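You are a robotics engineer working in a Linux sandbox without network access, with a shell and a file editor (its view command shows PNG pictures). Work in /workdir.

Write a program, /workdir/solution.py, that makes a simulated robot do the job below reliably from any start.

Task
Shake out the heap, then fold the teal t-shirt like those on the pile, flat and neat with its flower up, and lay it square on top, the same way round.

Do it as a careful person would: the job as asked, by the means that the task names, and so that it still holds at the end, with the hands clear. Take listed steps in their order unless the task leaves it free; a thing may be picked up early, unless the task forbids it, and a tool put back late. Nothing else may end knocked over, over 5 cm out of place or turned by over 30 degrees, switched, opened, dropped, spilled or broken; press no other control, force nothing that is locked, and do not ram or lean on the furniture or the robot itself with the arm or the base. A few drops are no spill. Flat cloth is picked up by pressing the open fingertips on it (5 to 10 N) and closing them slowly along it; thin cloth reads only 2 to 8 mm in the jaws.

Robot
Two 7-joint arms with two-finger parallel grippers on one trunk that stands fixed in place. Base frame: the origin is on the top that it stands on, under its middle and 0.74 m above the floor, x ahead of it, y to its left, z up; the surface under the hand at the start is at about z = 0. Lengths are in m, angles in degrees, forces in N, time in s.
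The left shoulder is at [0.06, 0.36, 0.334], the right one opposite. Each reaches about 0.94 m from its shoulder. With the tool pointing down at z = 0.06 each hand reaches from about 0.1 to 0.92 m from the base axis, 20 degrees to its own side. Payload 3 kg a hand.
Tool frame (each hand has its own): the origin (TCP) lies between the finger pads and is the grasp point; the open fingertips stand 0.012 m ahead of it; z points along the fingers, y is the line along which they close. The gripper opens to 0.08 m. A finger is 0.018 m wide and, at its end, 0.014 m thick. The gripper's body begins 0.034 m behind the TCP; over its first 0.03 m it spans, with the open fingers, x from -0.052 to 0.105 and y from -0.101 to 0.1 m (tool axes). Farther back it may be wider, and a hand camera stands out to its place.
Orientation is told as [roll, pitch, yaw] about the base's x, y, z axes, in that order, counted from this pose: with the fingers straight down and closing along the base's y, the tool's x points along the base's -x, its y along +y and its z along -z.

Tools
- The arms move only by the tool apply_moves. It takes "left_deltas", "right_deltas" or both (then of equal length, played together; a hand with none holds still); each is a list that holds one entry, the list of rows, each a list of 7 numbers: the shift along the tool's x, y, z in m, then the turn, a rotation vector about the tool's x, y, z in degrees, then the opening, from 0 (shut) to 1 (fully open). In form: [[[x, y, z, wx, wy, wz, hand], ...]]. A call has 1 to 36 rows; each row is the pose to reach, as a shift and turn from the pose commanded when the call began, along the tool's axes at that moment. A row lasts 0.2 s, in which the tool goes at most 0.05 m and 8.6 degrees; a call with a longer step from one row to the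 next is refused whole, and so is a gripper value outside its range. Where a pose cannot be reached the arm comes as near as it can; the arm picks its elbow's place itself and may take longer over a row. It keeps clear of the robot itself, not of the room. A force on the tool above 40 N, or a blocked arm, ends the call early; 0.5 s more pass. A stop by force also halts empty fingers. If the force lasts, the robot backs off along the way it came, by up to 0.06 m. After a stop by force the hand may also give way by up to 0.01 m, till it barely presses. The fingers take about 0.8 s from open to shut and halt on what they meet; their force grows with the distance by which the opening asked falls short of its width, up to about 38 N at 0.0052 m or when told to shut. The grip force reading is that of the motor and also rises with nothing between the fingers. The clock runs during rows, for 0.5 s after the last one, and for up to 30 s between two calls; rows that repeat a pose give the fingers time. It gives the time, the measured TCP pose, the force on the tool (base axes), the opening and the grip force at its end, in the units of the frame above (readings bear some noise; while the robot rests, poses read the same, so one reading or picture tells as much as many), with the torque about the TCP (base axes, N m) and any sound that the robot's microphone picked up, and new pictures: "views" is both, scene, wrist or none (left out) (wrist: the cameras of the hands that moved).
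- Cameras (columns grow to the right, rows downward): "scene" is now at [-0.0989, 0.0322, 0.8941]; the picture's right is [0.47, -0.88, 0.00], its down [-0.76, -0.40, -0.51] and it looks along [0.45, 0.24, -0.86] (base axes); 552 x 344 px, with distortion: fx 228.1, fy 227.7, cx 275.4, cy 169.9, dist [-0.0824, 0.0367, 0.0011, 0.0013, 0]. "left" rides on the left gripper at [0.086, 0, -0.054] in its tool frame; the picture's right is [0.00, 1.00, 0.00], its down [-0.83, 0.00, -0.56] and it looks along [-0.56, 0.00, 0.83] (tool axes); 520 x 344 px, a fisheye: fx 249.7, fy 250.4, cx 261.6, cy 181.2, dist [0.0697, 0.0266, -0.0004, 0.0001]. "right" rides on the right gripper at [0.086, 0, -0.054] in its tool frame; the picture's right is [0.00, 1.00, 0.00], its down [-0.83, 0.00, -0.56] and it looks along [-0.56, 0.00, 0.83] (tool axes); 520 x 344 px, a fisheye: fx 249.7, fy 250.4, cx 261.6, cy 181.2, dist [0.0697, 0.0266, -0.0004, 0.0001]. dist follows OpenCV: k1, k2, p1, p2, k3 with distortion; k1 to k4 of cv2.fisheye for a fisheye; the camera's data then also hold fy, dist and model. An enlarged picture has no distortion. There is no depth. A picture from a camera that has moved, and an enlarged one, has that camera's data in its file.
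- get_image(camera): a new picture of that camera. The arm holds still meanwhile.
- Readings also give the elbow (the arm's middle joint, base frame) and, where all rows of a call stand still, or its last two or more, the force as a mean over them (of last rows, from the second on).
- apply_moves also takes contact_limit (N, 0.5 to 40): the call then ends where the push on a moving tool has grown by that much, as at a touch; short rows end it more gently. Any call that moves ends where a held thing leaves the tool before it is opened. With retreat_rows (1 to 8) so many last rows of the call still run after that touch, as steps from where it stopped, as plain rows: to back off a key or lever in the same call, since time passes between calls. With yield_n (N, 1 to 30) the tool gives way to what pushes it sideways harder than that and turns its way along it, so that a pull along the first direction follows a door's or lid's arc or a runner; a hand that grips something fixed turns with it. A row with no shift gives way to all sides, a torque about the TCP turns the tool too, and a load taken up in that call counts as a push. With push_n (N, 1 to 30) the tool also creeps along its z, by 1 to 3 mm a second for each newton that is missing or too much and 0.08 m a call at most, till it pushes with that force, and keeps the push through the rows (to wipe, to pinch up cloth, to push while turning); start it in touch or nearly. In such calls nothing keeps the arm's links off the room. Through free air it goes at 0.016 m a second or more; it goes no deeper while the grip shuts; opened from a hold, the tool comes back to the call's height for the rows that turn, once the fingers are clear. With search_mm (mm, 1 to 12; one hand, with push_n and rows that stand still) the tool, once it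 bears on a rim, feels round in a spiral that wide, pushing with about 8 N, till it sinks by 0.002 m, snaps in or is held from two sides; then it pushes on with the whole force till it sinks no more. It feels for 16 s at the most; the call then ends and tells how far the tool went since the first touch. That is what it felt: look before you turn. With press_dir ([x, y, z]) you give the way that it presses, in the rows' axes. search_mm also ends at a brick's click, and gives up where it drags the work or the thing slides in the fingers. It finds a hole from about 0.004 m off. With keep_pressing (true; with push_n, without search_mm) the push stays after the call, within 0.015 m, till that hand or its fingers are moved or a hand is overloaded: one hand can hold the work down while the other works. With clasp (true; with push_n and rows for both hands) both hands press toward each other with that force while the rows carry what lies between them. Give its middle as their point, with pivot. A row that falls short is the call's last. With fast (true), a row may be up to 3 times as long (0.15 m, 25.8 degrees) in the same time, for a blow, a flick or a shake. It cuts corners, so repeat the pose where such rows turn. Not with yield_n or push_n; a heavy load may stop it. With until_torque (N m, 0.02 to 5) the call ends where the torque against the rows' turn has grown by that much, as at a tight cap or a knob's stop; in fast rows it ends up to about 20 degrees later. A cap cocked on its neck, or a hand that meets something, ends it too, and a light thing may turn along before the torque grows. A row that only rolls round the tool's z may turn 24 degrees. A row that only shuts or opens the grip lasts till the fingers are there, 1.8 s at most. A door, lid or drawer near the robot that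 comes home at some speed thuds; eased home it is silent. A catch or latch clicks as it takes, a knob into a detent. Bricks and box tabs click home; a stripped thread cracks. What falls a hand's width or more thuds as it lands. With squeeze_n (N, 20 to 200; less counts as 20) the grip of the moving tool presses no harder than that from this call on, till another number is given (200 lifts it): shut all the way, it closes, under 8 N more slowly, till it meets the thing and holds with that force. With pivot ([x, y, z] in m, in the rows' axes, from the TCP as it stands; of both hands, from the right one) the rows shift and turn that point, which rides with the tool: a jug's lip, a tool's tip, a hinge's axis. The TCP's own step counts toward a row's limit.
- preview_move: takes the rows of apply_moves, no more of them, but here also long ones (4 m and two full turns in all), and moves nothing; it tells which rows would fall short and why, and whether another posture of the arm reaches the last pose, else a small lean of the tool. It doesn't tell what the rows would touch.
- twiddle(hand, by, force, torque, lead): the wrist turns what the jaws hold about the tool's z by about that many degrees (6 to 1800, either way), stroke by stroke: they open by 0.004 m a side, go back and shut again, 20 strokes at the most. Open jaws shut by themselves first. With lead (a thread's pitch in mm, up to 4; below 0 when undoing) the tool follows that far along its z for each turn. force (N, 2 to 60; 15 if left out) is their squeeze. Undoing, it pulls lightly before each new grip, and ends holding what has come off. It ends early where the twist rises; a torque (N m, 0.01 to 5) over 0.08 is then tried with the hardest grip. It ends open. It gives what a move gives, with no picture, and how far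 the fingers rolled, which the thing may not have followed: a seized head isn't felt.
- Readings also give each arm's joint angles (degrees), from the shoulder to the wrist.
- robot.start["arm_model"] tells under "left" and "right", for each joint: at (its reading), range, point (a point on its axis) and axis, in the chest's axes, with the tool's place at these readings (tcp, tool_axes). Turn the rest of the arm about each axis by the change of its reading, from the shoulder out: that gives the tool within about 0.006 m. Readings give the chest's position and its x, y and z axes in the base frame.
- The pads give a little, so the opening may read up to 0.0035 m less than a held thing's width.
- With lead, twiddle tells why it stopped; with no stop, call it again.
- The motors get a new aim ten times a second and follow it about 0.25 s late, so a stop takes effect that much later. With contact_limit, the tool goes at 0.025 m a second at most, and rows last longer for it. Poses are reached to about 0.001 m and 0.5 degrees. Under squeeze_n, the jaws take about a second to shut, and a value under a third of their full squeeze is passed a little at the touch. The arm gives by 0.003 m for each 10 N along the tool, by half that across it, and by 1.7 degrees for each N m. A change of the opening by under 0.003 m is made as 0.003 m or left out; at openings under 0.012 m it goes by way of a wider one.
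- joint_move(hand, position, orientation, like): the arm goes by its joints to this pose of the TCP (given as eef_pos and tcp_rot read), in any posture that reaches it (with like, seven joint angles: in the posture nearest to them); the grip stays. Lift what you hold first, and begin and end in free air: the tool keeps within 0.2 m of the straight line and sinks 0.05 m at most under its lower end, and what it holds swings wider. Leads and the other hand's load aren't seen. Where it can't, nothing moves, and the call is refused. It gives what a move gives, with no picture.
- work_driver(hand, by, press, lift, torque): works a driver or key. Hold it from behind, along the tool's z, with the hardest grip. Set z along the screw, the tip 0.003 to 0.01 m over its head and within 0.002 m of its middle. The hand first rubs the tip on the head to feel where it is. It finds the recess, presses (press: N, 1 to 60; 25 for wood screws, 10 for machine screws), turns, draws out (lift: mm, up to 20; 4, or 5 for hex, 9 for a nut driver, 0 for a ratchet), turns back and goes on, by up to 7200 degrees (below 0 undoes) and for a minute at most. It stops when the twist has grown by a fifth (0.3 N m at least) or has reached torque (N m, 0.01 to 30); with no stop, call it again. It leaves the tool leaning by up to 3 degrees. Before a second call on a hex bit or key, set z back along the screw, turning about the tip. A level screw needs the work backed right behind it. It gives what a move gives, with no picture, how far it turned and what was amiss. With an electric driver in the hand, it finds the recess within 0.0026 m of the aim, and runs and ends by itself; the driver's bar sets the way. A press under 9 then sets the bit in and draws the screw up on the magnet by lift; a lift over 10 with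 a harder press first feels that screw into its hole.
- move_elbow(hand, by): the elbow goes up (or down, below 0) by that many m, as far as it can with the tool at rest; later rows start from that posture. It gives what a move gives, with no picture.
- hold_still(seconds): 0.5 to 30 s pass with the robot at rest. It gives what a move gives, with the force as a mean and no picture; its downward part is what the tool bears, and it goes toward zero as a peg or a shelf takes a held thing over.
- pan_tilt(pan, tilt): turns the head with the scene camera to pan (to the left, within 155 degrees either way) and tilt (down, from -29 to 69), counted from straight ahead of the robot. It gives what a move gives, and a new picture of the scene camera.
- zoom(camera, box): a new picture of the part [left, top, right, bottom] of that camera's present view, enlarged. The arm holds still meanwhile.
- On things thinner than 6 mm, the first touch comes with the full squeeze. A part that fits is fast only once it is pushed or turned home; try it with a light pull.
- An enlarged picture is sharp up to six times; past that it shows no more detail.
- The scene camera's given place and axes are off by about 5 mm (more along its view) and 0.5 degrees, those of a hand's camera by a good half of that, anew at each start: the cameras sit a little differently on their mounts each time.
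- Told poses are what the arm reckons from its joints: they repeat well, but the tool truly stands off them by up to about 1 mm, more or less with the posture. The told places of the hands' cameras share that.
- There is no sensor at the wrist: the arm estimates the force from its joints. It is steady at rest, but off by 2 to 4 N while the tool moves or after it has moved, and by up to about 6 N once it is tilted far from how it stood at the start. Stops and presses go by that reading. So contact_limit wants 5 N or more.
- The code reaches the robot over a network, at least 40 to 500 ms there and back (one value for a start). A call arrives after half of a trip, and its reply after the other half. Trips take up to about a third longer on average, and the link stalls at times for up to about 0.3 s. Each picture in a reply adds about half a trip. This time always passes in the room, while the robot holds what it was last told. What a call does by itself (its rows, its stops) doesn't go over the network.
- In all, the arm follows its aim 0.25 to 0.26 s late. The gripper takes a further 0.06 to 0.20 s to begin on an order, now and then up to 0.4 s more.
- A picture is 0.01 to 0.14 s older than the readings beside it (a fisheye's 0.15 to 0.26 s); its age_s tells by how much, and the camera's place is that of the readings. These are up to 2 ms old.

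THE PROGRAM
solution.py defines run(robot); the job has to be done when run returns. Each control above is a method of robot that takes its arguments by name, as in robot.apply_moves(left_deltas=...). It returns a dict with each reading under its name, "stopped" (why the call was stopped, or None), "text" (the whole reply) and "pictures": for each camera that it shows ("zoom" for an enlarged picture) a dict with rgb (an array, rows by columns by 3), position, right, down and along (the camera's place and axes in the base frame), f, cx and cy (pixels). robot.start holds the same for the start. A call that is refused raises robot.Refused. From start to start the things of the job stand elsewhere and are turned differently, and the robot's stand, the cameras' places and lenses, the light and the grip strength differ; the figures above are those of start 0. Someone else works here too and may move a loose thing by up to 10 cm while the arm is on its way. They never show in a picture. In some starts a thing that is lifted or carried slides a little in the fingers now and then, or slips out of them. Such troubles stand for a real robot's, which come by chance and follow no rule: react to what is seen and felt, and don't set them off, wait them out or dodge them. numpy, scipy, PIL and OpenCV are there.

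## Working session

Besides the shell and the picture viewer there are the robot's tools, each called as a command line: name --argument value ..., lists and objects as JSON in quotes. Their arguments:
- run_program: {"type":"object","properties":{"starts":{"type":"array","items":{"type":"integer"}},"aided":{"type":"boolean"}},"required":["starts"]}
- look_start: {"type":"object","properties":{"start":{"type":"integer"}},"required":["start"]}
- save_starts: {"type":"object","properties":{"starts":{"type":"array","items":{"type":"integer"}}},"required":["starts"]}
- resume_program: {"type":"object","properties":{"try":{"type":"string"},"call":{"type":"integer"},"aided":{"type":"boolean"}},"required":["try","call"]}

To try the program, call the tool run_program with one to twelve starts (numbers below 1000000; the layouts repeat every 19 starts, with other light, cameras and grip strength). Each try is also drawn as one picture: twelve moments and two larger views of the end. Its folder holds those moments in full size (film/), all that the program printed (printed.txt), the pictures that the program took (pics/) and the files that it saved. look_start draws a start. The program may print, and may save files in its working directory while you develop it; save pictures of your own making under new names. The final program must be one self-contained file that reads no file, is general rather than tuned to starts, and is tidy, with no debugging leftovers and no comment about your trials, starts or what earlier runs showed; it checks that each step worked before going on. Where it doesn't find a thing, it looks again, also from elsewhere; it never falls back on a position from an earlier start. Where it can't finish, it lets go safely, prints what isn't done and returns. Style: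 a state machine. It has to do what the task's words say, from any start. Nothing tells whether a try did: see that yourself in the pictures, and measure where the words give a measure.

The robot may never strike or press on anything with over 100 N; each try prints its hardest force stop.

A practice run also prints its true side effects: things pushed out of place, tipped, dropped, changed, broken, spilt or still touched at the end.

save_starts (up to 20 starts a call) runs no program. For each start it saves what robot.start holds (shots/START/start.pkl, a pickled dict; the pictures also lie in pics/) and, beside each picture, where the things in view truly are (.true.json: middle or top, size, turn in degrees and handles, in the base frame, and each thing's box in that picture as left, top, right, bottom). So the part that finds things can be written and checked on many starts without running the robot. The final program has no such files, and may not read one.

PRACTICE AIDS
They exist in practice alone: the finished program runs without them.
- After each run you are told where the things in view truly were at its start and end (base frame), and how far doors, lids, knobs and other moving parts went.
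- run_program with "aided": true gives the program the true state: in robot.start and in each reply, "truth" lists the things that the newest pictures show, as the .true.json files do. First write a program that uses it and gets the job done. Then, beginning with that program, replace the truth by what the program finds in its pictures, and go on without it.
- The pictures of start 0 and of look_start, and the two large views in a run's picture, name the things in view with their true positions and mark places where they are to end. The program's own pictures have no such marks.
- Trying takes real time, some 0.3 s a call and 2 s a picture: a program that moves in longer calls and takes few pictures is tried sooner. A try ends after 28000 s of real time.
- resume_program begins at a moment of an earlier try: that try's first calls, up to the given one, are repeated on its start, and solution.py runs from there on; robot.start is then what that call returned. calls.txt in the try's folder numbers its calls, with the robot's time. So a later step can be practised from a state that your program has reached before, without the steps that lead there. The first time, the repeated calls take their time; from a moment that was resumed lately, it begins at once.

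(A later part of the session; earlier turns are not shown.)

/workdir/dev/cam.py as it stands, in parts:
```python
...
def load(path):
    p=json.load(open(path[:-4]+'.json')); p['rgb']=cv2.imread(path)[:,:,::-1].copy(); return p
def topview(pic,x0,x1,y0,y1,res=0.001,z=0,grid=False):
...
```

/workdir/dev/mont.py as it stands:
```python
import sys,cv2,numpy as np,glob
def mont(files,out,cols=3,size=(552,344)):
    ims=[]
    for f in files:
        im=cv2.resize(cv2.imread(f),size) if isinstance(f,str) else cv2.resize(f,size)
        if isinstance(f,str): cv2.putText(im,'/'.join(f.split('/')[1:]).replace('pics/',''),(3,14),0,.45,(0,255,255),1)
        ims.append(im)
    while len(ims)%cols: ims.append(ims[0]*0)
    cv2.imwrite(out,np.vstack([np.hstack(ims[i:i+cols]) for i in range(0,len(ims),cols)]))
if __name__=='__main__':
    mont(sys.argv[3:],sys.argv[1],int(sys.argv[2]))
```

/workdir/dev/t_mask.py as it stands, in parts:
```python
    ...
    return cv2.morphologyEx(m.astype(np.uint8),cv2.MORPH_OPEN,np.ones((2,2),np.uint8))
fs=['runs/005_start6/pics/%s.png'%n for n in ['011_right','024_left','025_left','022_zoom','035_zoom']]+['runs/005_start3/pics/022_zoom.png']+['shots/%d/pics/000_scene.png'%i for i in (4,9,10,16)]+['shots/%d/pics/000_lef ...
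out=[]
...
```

View /workdir/pics/m.png

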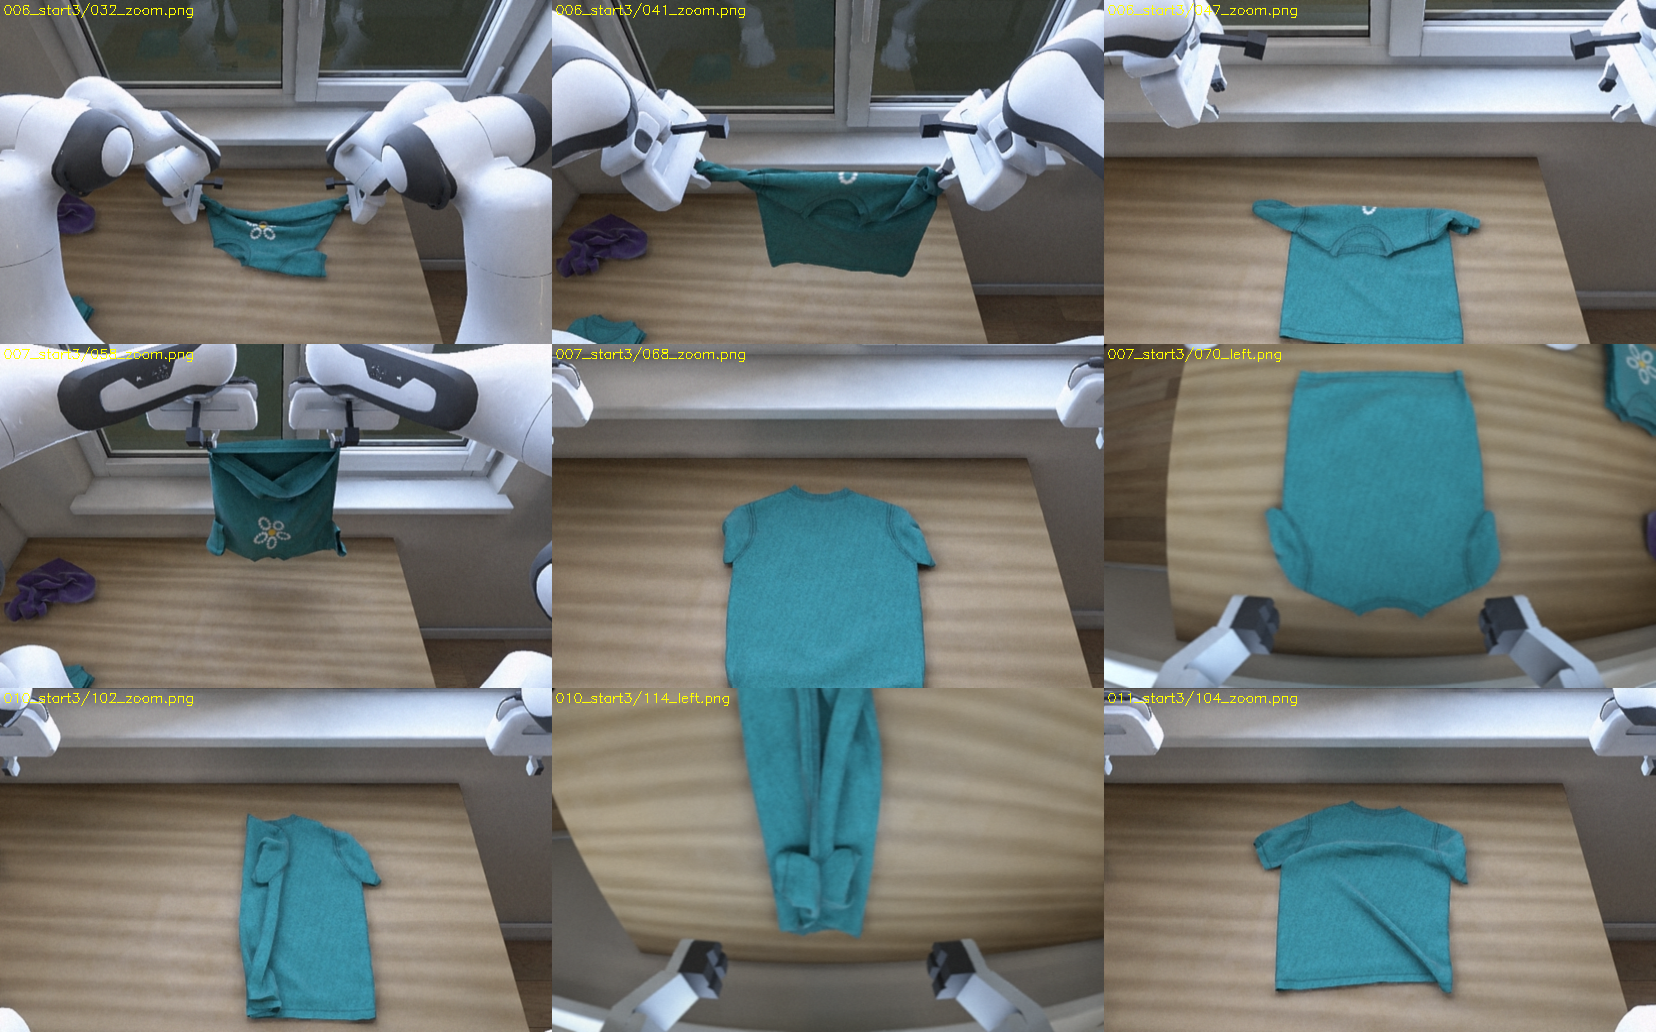

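```bash
cd /workdir; for d in runs/006_start* runs/005_start*; do echo $d $(ls $d/pics/*zoom.png | sed 's/.*\///;s/_zoom.png//' | tr '\n' ' '); grep -hE "HELD|^L |MISS|PINCH" $d/printed.txt | cut -c1-150; done
```

```text
runs/006_start0 009 012 013 017 018 021
runs/006_start10 009 012 022 025 027 030 032 035
runs/006_start11 009 012 013 017 018 021
runs/006_start12 009 012 020 024 025 028 029 033
runs/006_start17 009 012 013 017 018 021
runs/006_start2 009 012 013 017 018 021
runs/006_start3 009 013 020 024 029 032 041 043 047
L 0.4145766977857193
HELD {'left': 2, 'right': 0} [np.float64(0.02474427777743342), np.float64(0.03660303555051732)]
PINCH 0 [('right', 0.005)]
runs/006_start4 008 012 020 023 029 031 039
L 0.4198613188806259
HELD {'left': 0, 'right': 2} [np.float64(0.015353175567289), np.float64(0.044965208773005874)]
PINCH 1 [('left', 0.0)]
runs/006_start5 009 012 020 024 025 028 029 033
runs/006_start6 009 012 013 017 018 022
runs/006_start7 009 012 013 017 018 021
runs/006_start8 009 013 021 025 030 032 040
L 0.4221640488850914
HELD {'left': 2, 'right': 0} [np.float64(0.021596759016111657), np.float64(0.0278661084473595)]
PINCH 0 [('right', 0.0)]
runs/005_start0 010 017 023 030 036
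runs/005_start10 010 018 024 032 038 047
runs/005_start3 009 016 022 029 035 043
runs/005_start6 009 016 022 029 035 043
```

```bash
cd /workdir; python3 dev/mont.py pics/m.png 3 runs/006_start4/pics/029_zoom.png runs/006_start4/pics/031_zoom.png runs/006_start4/pics/039_zoom.png runs/006_start8/pics/030_zoom.png runs/006_start8/pics/032_zoom.png runs/006_start8/pics/040_zoom.png runs/006_start3/pics/009_zoom.png runs/006_start3/pics/010_left.png runs/006_start3/pics/020_zoom.png runs/006_start0/pics/009_zoom.png runs/006_start0/pics/010_left.png runs/006_start12/pics/020_zoom.png; cut -c1-260 runs/006_start8/printed.txt | head -70
```

```text
#1 apply t=2.2 w=2 | l 0.374 0.220 0.400 F 0.8 1.0 -0.7 w 0.0799 q 13 -40 9 145 6 75 -62 | r 0.135 0.060 0.219 F 1.3 -0.9 -0.7 w 0.0799 q 52 -12 29 149 8 42 14
#2 pan_t t=4.0 w=5 | l 0.374 0.220 0.400 F 0.9 1.0 -0.3 w 0.0799 q 13 -40 9 145 6 75 -61 | r 0.136 0.061 0.220 F 0.9 -1.2 -0.9 w 0.0799 q 52 -12 29 149 9 42 13
#2 TRUE {"own_corners": [[0.185, 0.095, 0.001], [0.113, 0.086, 0.001], [0.057, 0.189, 0.001], [0.161, 0.014, 0.001]], "neck": [0.022, 0.113, 0.005], "top_z": 0.111, "lies_open": 0.21}
#3 apply t=7.5 w=9 | l 0.435 0.240 0.350 F 0.6 -0.2 -2.1 w 0.0799 q -6 6 -9 140 73 120 34
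#4 apply t=9.2 w=19 | r 0.121 0.091 0.055 F 0.1 -0.5 0.4 w 0.0799 q 59 20 20 144 -22 18 38
#5 apply t=14.8 w=121 | r 0.121 0.091 0.055 F -0.3 -0.7 0.3 w 0.0065 q 58 20 20 144 -22 18 38
#6 apply t=18.3 w=214 | r 0.375 -0.001 0.620 F -0.7 -0.6 -1.4 w 0.0065 q 38 -9 9 85 2 103 -12
#7 TRUE {"own_corners": [[0.406, 0.033, 0.47], [0.372, 0.016, 0.513], [0.317, -0.022, 0.391], [0.42, 0.017, 0.386]], "neck": [0.339, -0.05, 0.431], "top_z": 0.644, "lies_open": 0.12}
#8 apply t=19.9 w=256 | l 0.472 0.177 0.248 F 2.4 0.8 -2.2 w 0.0799 q -2 24 -4 132 78 113 24
#8 TRUE {"own_corners": [[0.406, 0.032, 0.469], [0.373, 0.015, 0.512], [0.32, -0.024, 0.39], [0.425, 0.011, 0.386]], "neck": [0.342, -0.05, 0.431], "top_z": 0.644, "lies_open": 0.13}
#9 apply t=21.4 w=293 | l 0.372 0.177 0.247 F 1.8 0.7 -3.3 w 0.0799 q -2 15 -4 149 74 112 16
#9 TRUE {"own_corners": [[0.406, 0.033, 0.469], [0.373, 0.015, 0.512], [0.321, -0.022, 0.39], [0.425, 0.011, 0.386]], "neck": [0.342, -0.049, 0.43], "top_z": 0.644, "lies_open": 0.13}
#10 TRUE {"own_corners": [[0.407, 0.032, 0.469], [0.373, 0.015, 0.512], [0.321, -0.022, 0.39], [0.426, 0.011, 0.386]], "neck": [0.342, -0.049, 0.43], "top_z": 0.644, "lies_open": 0.13}
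TIP 0.29771216469334727 (array([ 0.30693328, -0.03443995,  0.38941962]), array([ 0.31576921, -0.03632642,  0.41141962])) true 3 [0.426 0.011 0.386]
#11 apply t=24.1 w=353 | l 0.314 -0.039 0.412 F 1.5 0.1 -3.9 w 0.0799 q 18 -16 15 154 116 93 40
#12 apply t=26.0 w=394 | l 0.315 -0.040 0.412 F 1.6 0.0 -3.6 w 0.0024 q 18 -16 15 154 116 93 40
#13 apply t=30.4 w=485 | l 0.374 0.000 0.751 F 1.0 0.5 -2.4 w 0.0024 q 4 -27 16 105 76 85 103 | r 0.375 -0.121 0.600 F -1.4 -1.1 -1.3 w 0.0051 q 22 -38 -11 138 74 84 81
#14 apply t=32.1 w=502 | r 0.375 -0.120 0.600 F -1.7 -0.9 -0.6 w 0.0799 q 22 -38 -11 138 74 84 81
#15 apply t=34.8 w=520 | r 0.475 -0.200 0.280 F -1.5 -0.2 -1.2 w 0.0799 q 21 23 -30 132 82 123 26
#16 TRUE {"own_corners": [[0.422, -0.058, 0.307], [0.442, -0.064, 0.466], [0.38, 0.022, 0.742], [0.391, 0.002, 0.327]], "neck": [0.471, 0.017, 0.565], "top_z": 0.773, "lies_open": 0.1}
#17 apply t=36.0 w=530 | r 0.472 -0.177 0.244 F -1.9 -0.5 -2.1 w 0.0799 q 23 28 -29 131 84 123 22
#17 TRUE {"own_corners": [[0.419, -0.06, 0.306], [0.435, -0.072, 0.465], [0.38, 0.022, 0.742], [0.399, 0.004, 0.327]], "neck": [0.473, 0.017, 0.566], "top_z": 0.773, "lies_open": 0.1}
#18 apply t=37.5 w=541 | r 0.373 -0.178 0.244 F -0.7 -0.2 -1.4 w 0.0799 q 25 18 -30 148 77 118 14
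#18 TRUE {"own_corners": [[0.419, -0.06, 0.306], [0.435, -0.072, 0.465], [0.379, 0.022, 0.742], [0.399, 0.004, 0.327]], "neck": [0.473, 0.018, 0.566], "top_z": 0.773, "lies_open": 0.1}
#19 TRUE {"own_corners": [[0.419, -0.061, 0.306], [0.435, -0.072, 0.465], [0.38, 0.022, 0.742], [0.398, 0.003, 0.327]], "neck": [0.472, 0.017, 0.566], "top_z": 0.773, "lies_open": 0.1}
TIP 0.2937206031058308 (array([ 0.41988879, -0.0602894 ,  0.30583595]), array([ 0.40430074, -0.05867047,  0.32783595])) true 0 [ 0.419 -0.061  0.306]
#20 apply t=39.5 w=560 | r 0.404 -0.056 0.329 F -0.7 -0.3 -2.5 w 0.0799 q 33 5 -21 146 96 106 30
#21 apply t=41.5 w=579 | r 0.404 -0.056 0.329 F -0.9 -0.5 -2.6 w 0.0035 q 33 5 -21 146 96 106 30
L 0.4221640488850914
#22 apply t=44.6 w=608 | l 0.255 0.226 0.360 F 2.8 -1.4 -2.2 w 0.0024 q -5 -64 -4 172 49 92 66 | r 0.255 -0.227 0.359 F 0.4 0.3 -0.2 w 0.0032 q 7 -66 -14 173 42 84 73
#23 TRUE {"own_corners": [[0.271, -0.248, 0.351], [0.273, -0.038, 0.176], [0.267, 0.244, 0.359], [0.267, -0.13, 0.092]], "neck": [0.288, 0.115, 0.175], "top_z": 0.386, "lies_open": 0.19}
#24 apply t=46.2 w=627 | l 0.250 0.226 0.328 F 1.2 0.0 -0.9 w 0.0024 q -28 -65 15 174 58 106 53 | r 0.250 -0.226 0.328 F -1.9 -0.5 -1.2 w 0.0032 q -28 -65 16 174 58 106 52 left hand out of reach, approached as far as the arm can: row 2 (row 2: the arm would me
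#25 TRUE {"own_corners": [[0.266, -0.247, 0.319], [0.268, -0.037, 0.144], [0.262, 0.244, 0.327], [0.256, -0.129, 0.059]], "neck": [0.278, 0.116, 0.142], "top_z": 0.354, "lies_open": 0.19}
HELD {'left': 2, 'right': 0} [np.float64(0.021596759016111657), np.float64(0.0278661084473595)]
#26 apply t=47.7 w=646 | r 0.250 -0.226 0.328 F -1.8 -0.9 -0.7 w 0.0475 q -28 -65 16 174 58 106 52
#27 apply t=52.9 w=685 | r 0.286 -0.103 0.101 F -0.1 -2.0 1.5 w 0.0475 q -3 0 52 159 -1 32 -30
#28 apply t=54.3 w=696 | r 0.257 -0.104 0.017 F -0.7 -1.2 1.9 w 0.0397 q 9 21 33 157 -40 22 1
#29 apply t=57.2 w=711 | r 0.260 -0.103 0.015 F 7.6 -4.9 11.6 w 0.0000 q 10 22 32 156 -41 21 2
PINCH 0 [('right', 0.0)]
#30 apply t=63.0 w=743 | l 0.244 0.200 0.480 F 2.6 -0.9 -1.6 w 0.0024 q -27 -75 17 149 48 112 82 | r 0.244 -0.201 0.480 F 0.0 0.2 -0.3 w 0.0000 q -26 -75 17 149 48 111 83
#31 TRUE {"own_corners": [[0.177, 0.165, 0.007], [0.303, 0.17, 0.173], [0.254, 0.219, 0.487], [0.271, 0.204, 0.033]], "neck": [0.323, 0.256, 0.285], "top_z": 0.504, "lies_open": 0.09}
```

View /workdir/pics/m.png

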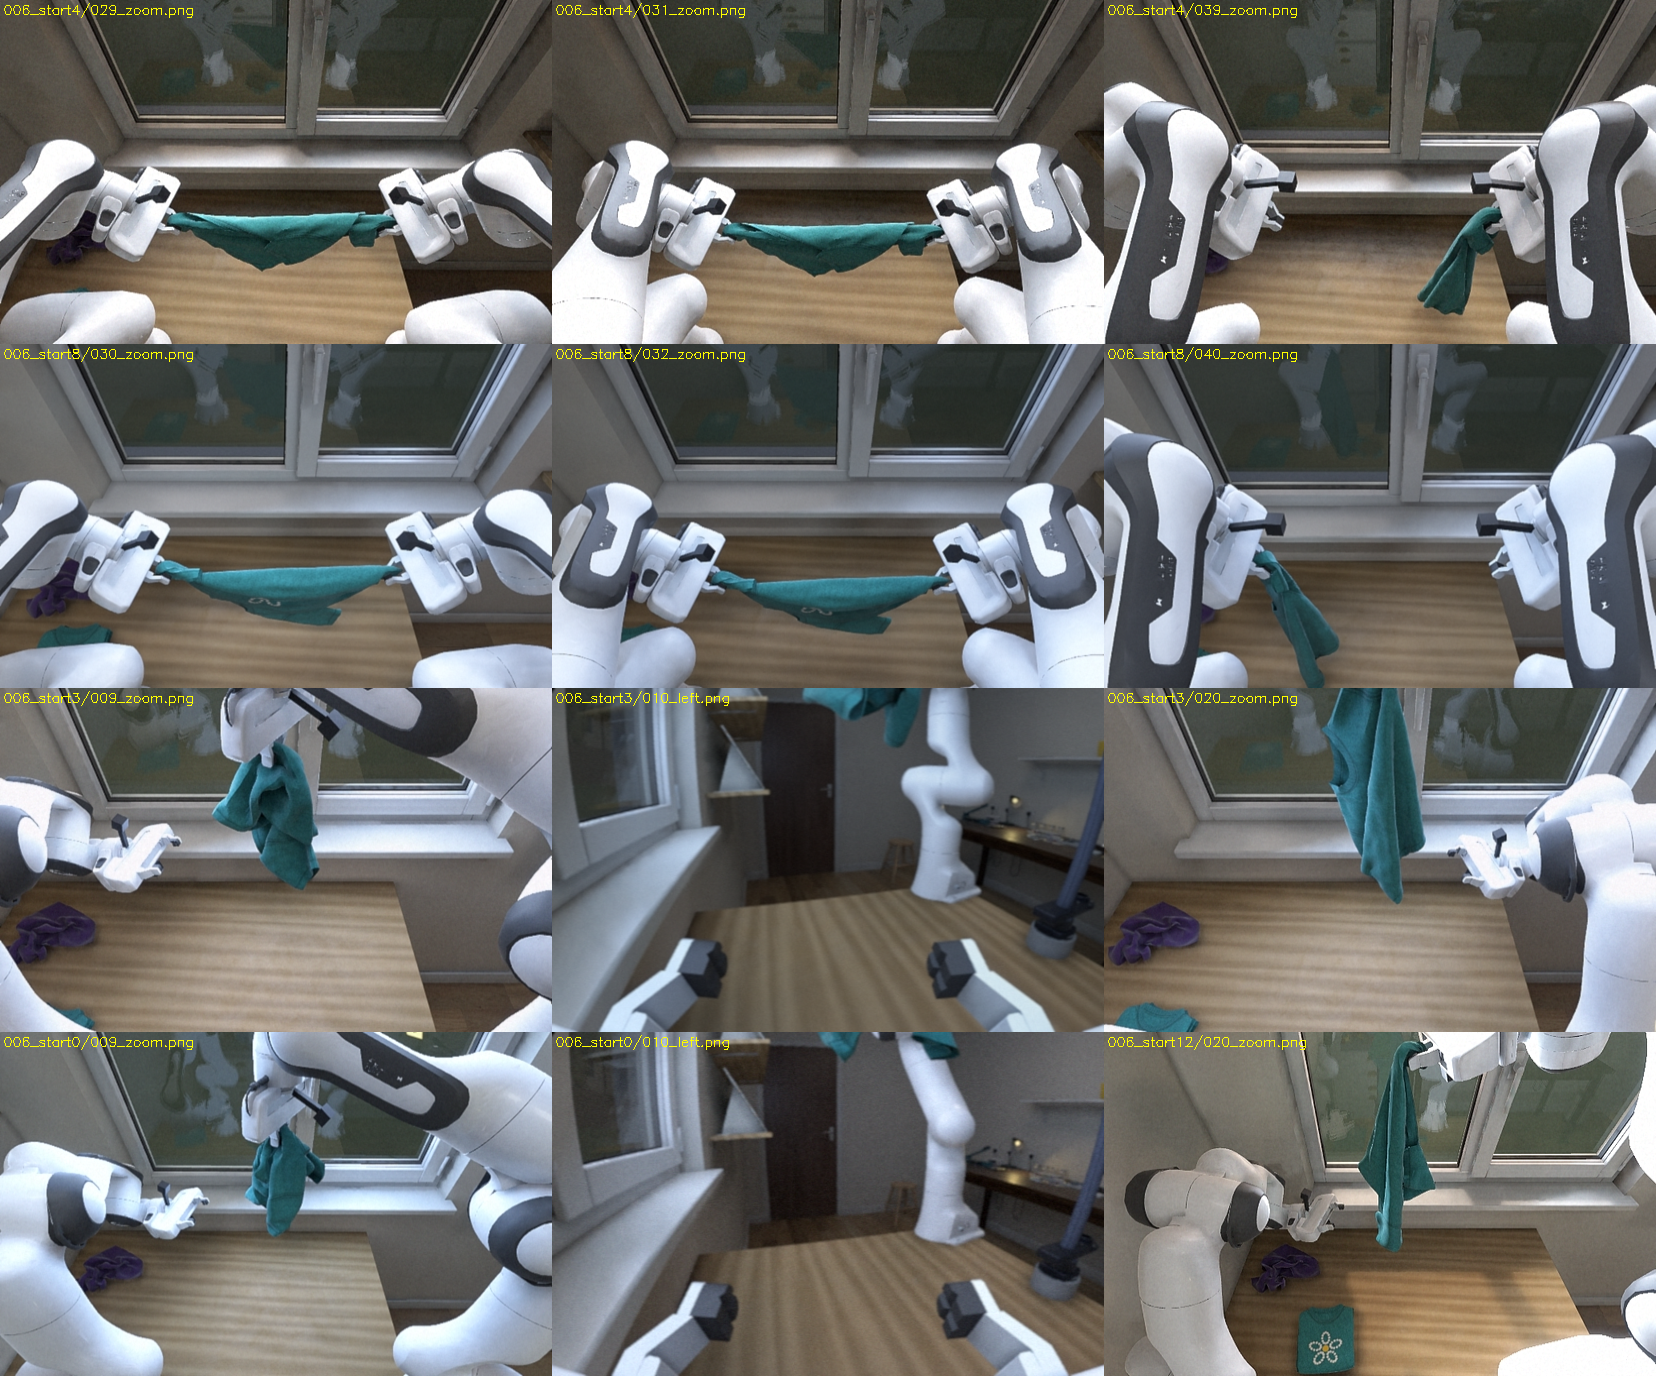

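```bash
cd /workdir; python3 - <<'P'
import pickle,numpy as np,sys,cv2
sys.path.insert(0,'dev')
from cam import *; from mont import mont
ims=[]
for s in range(19):
    st=pickle.load(open(f'shots/{s}/start.pkl','rb'))
    print(s,st['left_eef_pos'],st['right_eef_pos'],st['head pan, tilt'],st['left_joint angles'],st['right_joint angles'])
    if s in (0,2,4,6,8,9,12,13,15,16,17,18): ims.append(topview(st['pictures']['scene'],-0.1,1.0,-0.9,1.1,0.004,grid=False)[:,:,::-1].copy())
print(st['arm_model']['left']); print(st['pictures']['left'].keys())
mont(ims,'pics/m.png',3,(500,275))
P
```

```text
0 [0.3348, 0.495, 0.3457] [0.5237, 0.0773, 0.2697] [27.8, 59.5] [-27.3, -46.0, 1.0, 156.9, 0.9, 69.1, -26.9] [-4.4, 29.7, 55.5, 101.8, -27.3, 63.0, 60.4]
1 [0.4122, 0.5331, 0.3744] [0.6174, 0.0361, 0.2942] [14.4, 66.7] [-26.9, -29.1, 0.7, 141.4, 0.3, 67.8, -26.4] [31.8, 25.7, 4.4, 88.5, -2.1, 65.8, 36.6]
2 [0.445, 0.5033, 0.3611] [0.6946, -0.3603, 0.2408] [21.8, 68.4] [-17.1, -25.4, -3.0, 140.3, -1.4, 64.9, -19.1] [-0.8, 20.0, 0.9, 105.4, -0.4, 54.6, 0.3]
3 [0.4295, 0.4603, 0.3456] [0.5221, 0.017, 0.371] [22.8, 62.0] [-14.1, -29.9, -1.0, 146.2, -0.5, 63.6, -14.7] [34.8, 7.0, 4.7, 103.9, -0.6, 69.1, 39.6]
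4 [0.3995, 0.47, 0.3749] [0.529, 0.0502, 0.3127] [11.0, 71.6] [-16.3, -36.2, -1.4, 146.5, -0.9, 69.6, -17.0] [37.3, 13.9, 4.2, 103.2, -1.1, 62.9, 41.9]
5 [0.4843, 0.465, 0.3001] [0.4847, 0.0073, 0.3633] [12.8, 68.6] [-13.7, -16.9, -0.2, 141.9, -0.1, 55.0, -13.9] [36.1, 1.1, 4.7, 112.5, -0.1, 66.4, 40.9]
6 [0.6065, -0.0181, 0.3031] [0.6943, -0.3594, 0.3033] [-28.6, 61.2] [34.0, 21.7, 0.8, 93.2, -0.3, 65.1, 34.9] [-0.2, 16.2, 0.2, 101.2, -0.1, 62.5, 0.1]
7 [0.5473, -0.0514, 0.3093] [0.3729, -0.5588, 0.2885] [-49.6, 62.5] [36.6, 16.7, 4.0, 99.8, -1.3, 63.6, 41.0] [-33.8, -28.5, 1.3, 153.9, 0.8, 54.6, -33.1]
8 [0.4486, 0.5001, 0.3392] [0.6363, 0.0149, 0.3421] [53.8, 68.8] [-20.1, -23.7, 0.3, 142.2, 0.1, 61.6, -19.9] [29.7, 25.1, 4.2, 82.4, -1.9, 72.6, 34.1]
9 [0.5506, -0.1011, 0.2792] [0.3059, -0.4355, 0.3223] [-28.0, 66.4] [12.0, 29.6, 38.0, 92.0, -19.5, 65.2, 54.8] [8.6, -61.6, -23.0, 165.1, -20.9, 75.4, 2.6]
10 [0.5891, -0.0998, 0.271] [0.4117, -0.508, 0.3629] [-17.1, 65.2] [37.8, 30.3, 4.1, 84.7, -2.3, 65.1, 42.4] [-20.9, -31.0, -1.8, 144.5, -1.0, 66.4, -22.0]
11 [0.4063, 0.5229, 0.2782] [0.5714, 0.0481, 0.3473] [32.2, 60.6] [-27.1, -25.1, 1.9, 152.8, 1.0, 52.3, -25.9] [34.8, 18.2, 4.4, 91.8, -1.5, 70.0, 39.5]
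12 [0.485, -0.0115, 0.3035] [0.4157, -0.4378, 0.343] [-50.0, 62.8] [37.0, 4.4, 4.3, 117.4, -0.4, 58.1, 41.5] [-12.4, -33.5, 0.0, 149.3, 0.0, 64.2, -12.4]
13 [0.4349, 0.5087, 0.2966] [0.6002, 0.0046, 0.3578] [24.7, 60.2] [-21.8, -22.7, 0.2, 147.9, 0.1, 54.9, -21.7] [29.7, 17.5, 4.9, 91.4, -1.6, 71.2, 34.9]
14 [0.6079, -0.067, 0.2658] [0.3734, -0.4101, 0.3448] [-35.3, 66.7] [35.0, 29.2, 3.6, 87.3, -2.0, 63.6, 39.1] [-8.6, -43.4, -0.4, 155.6, -0.3, 67.9, -8.8]
15 [0.4307, 0.5201, 0.3608] [0.4844, 0.0239, 0.3508] [3.6, 67.2] [-21.3, -26.6, -1.9, 141.3, -1.0, 65.3, -22.6] [37.8, 3.4, 4.4, 111.4, -0.3, 65.1, 42.3]
16 [0.5475, -0.0277, 0.3625] [0.4006, -0.4362, 0.372] [-52.9, 68.8] [34.1, 12.0, 4.8, 98.5, -1.1, 69.4, 39.2] [-12.2, -37.7, -0.4, 147.9, -0.3, 69.8, -12.4]
17 [0.3441, 0.5238, 0.3001] [0.6117, 0.0104, 0.3296] [40.9, 64.9] [-33.0, -38.6, 3.1, 159.3, 2.2, 59.1, -31.9] [30.5, 20.8, 4.0, 90.7, -1.6, 68.6, 34.8]
18 [0.4575, 0.4918, 0.3058] [0.4844, -0.0164, 0.3465] [14.5, 66.3] [-17.8, -20.5, -0.5, 144.5, -0.2, 56.0, -18.2] [33.8, -0.9, 5.1, 117.4, 0.1, 63.5, 38.9]
{'at': [-17.82, -20.54, -0.47, 144.53, -0.18, 55.99, -18.16], 'range': [[-164.0, 164.0], [-99.0, 99.0], [-164.0, 164.0], [6.0, 174.0], [-164.0, 164.0], [-33.0, 179.0], [-209.0, 119.0]], 'point': [[0.06, 0.36, 0.0], [0.06, 0.36, 0.0], [-0.0455, 0.3261, 0.296], [0.0278, 0.3504, 0.3249], [0.3741, 0.4642, 0.1786], [0.3741, 0.4642, 0.1786], [0.4577, 0.4916, 0.0716]], 'axis': [[0.0, 0.0, -1.0], [-0.3061, 0.952, 0.0], [0.334, 0.1074, -0.9365], [-0.3134, 0.9496, -0.0029], [-0.7878, -0.2583, 0.5592], [-0.3117, 0.9502, -0.0002], [-0.0002, 0.0002, 1.0]], 'slides': [False, False, False, False, False, False, False], 'tcp': [0.4577, 0.4916, -0.0284], 'tool_axes': [[-1.0, -0.0001, -0.0002], [-0.0001, 1.0, -0.0002], [0.0002,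 -0.0002, -1.0]]}
dict_keys(['position', 'right', 'down', 'along', 'f', 'cx', 'cy', 'fy', 'dist', 'model', 'age_s', 'rgb'])
```

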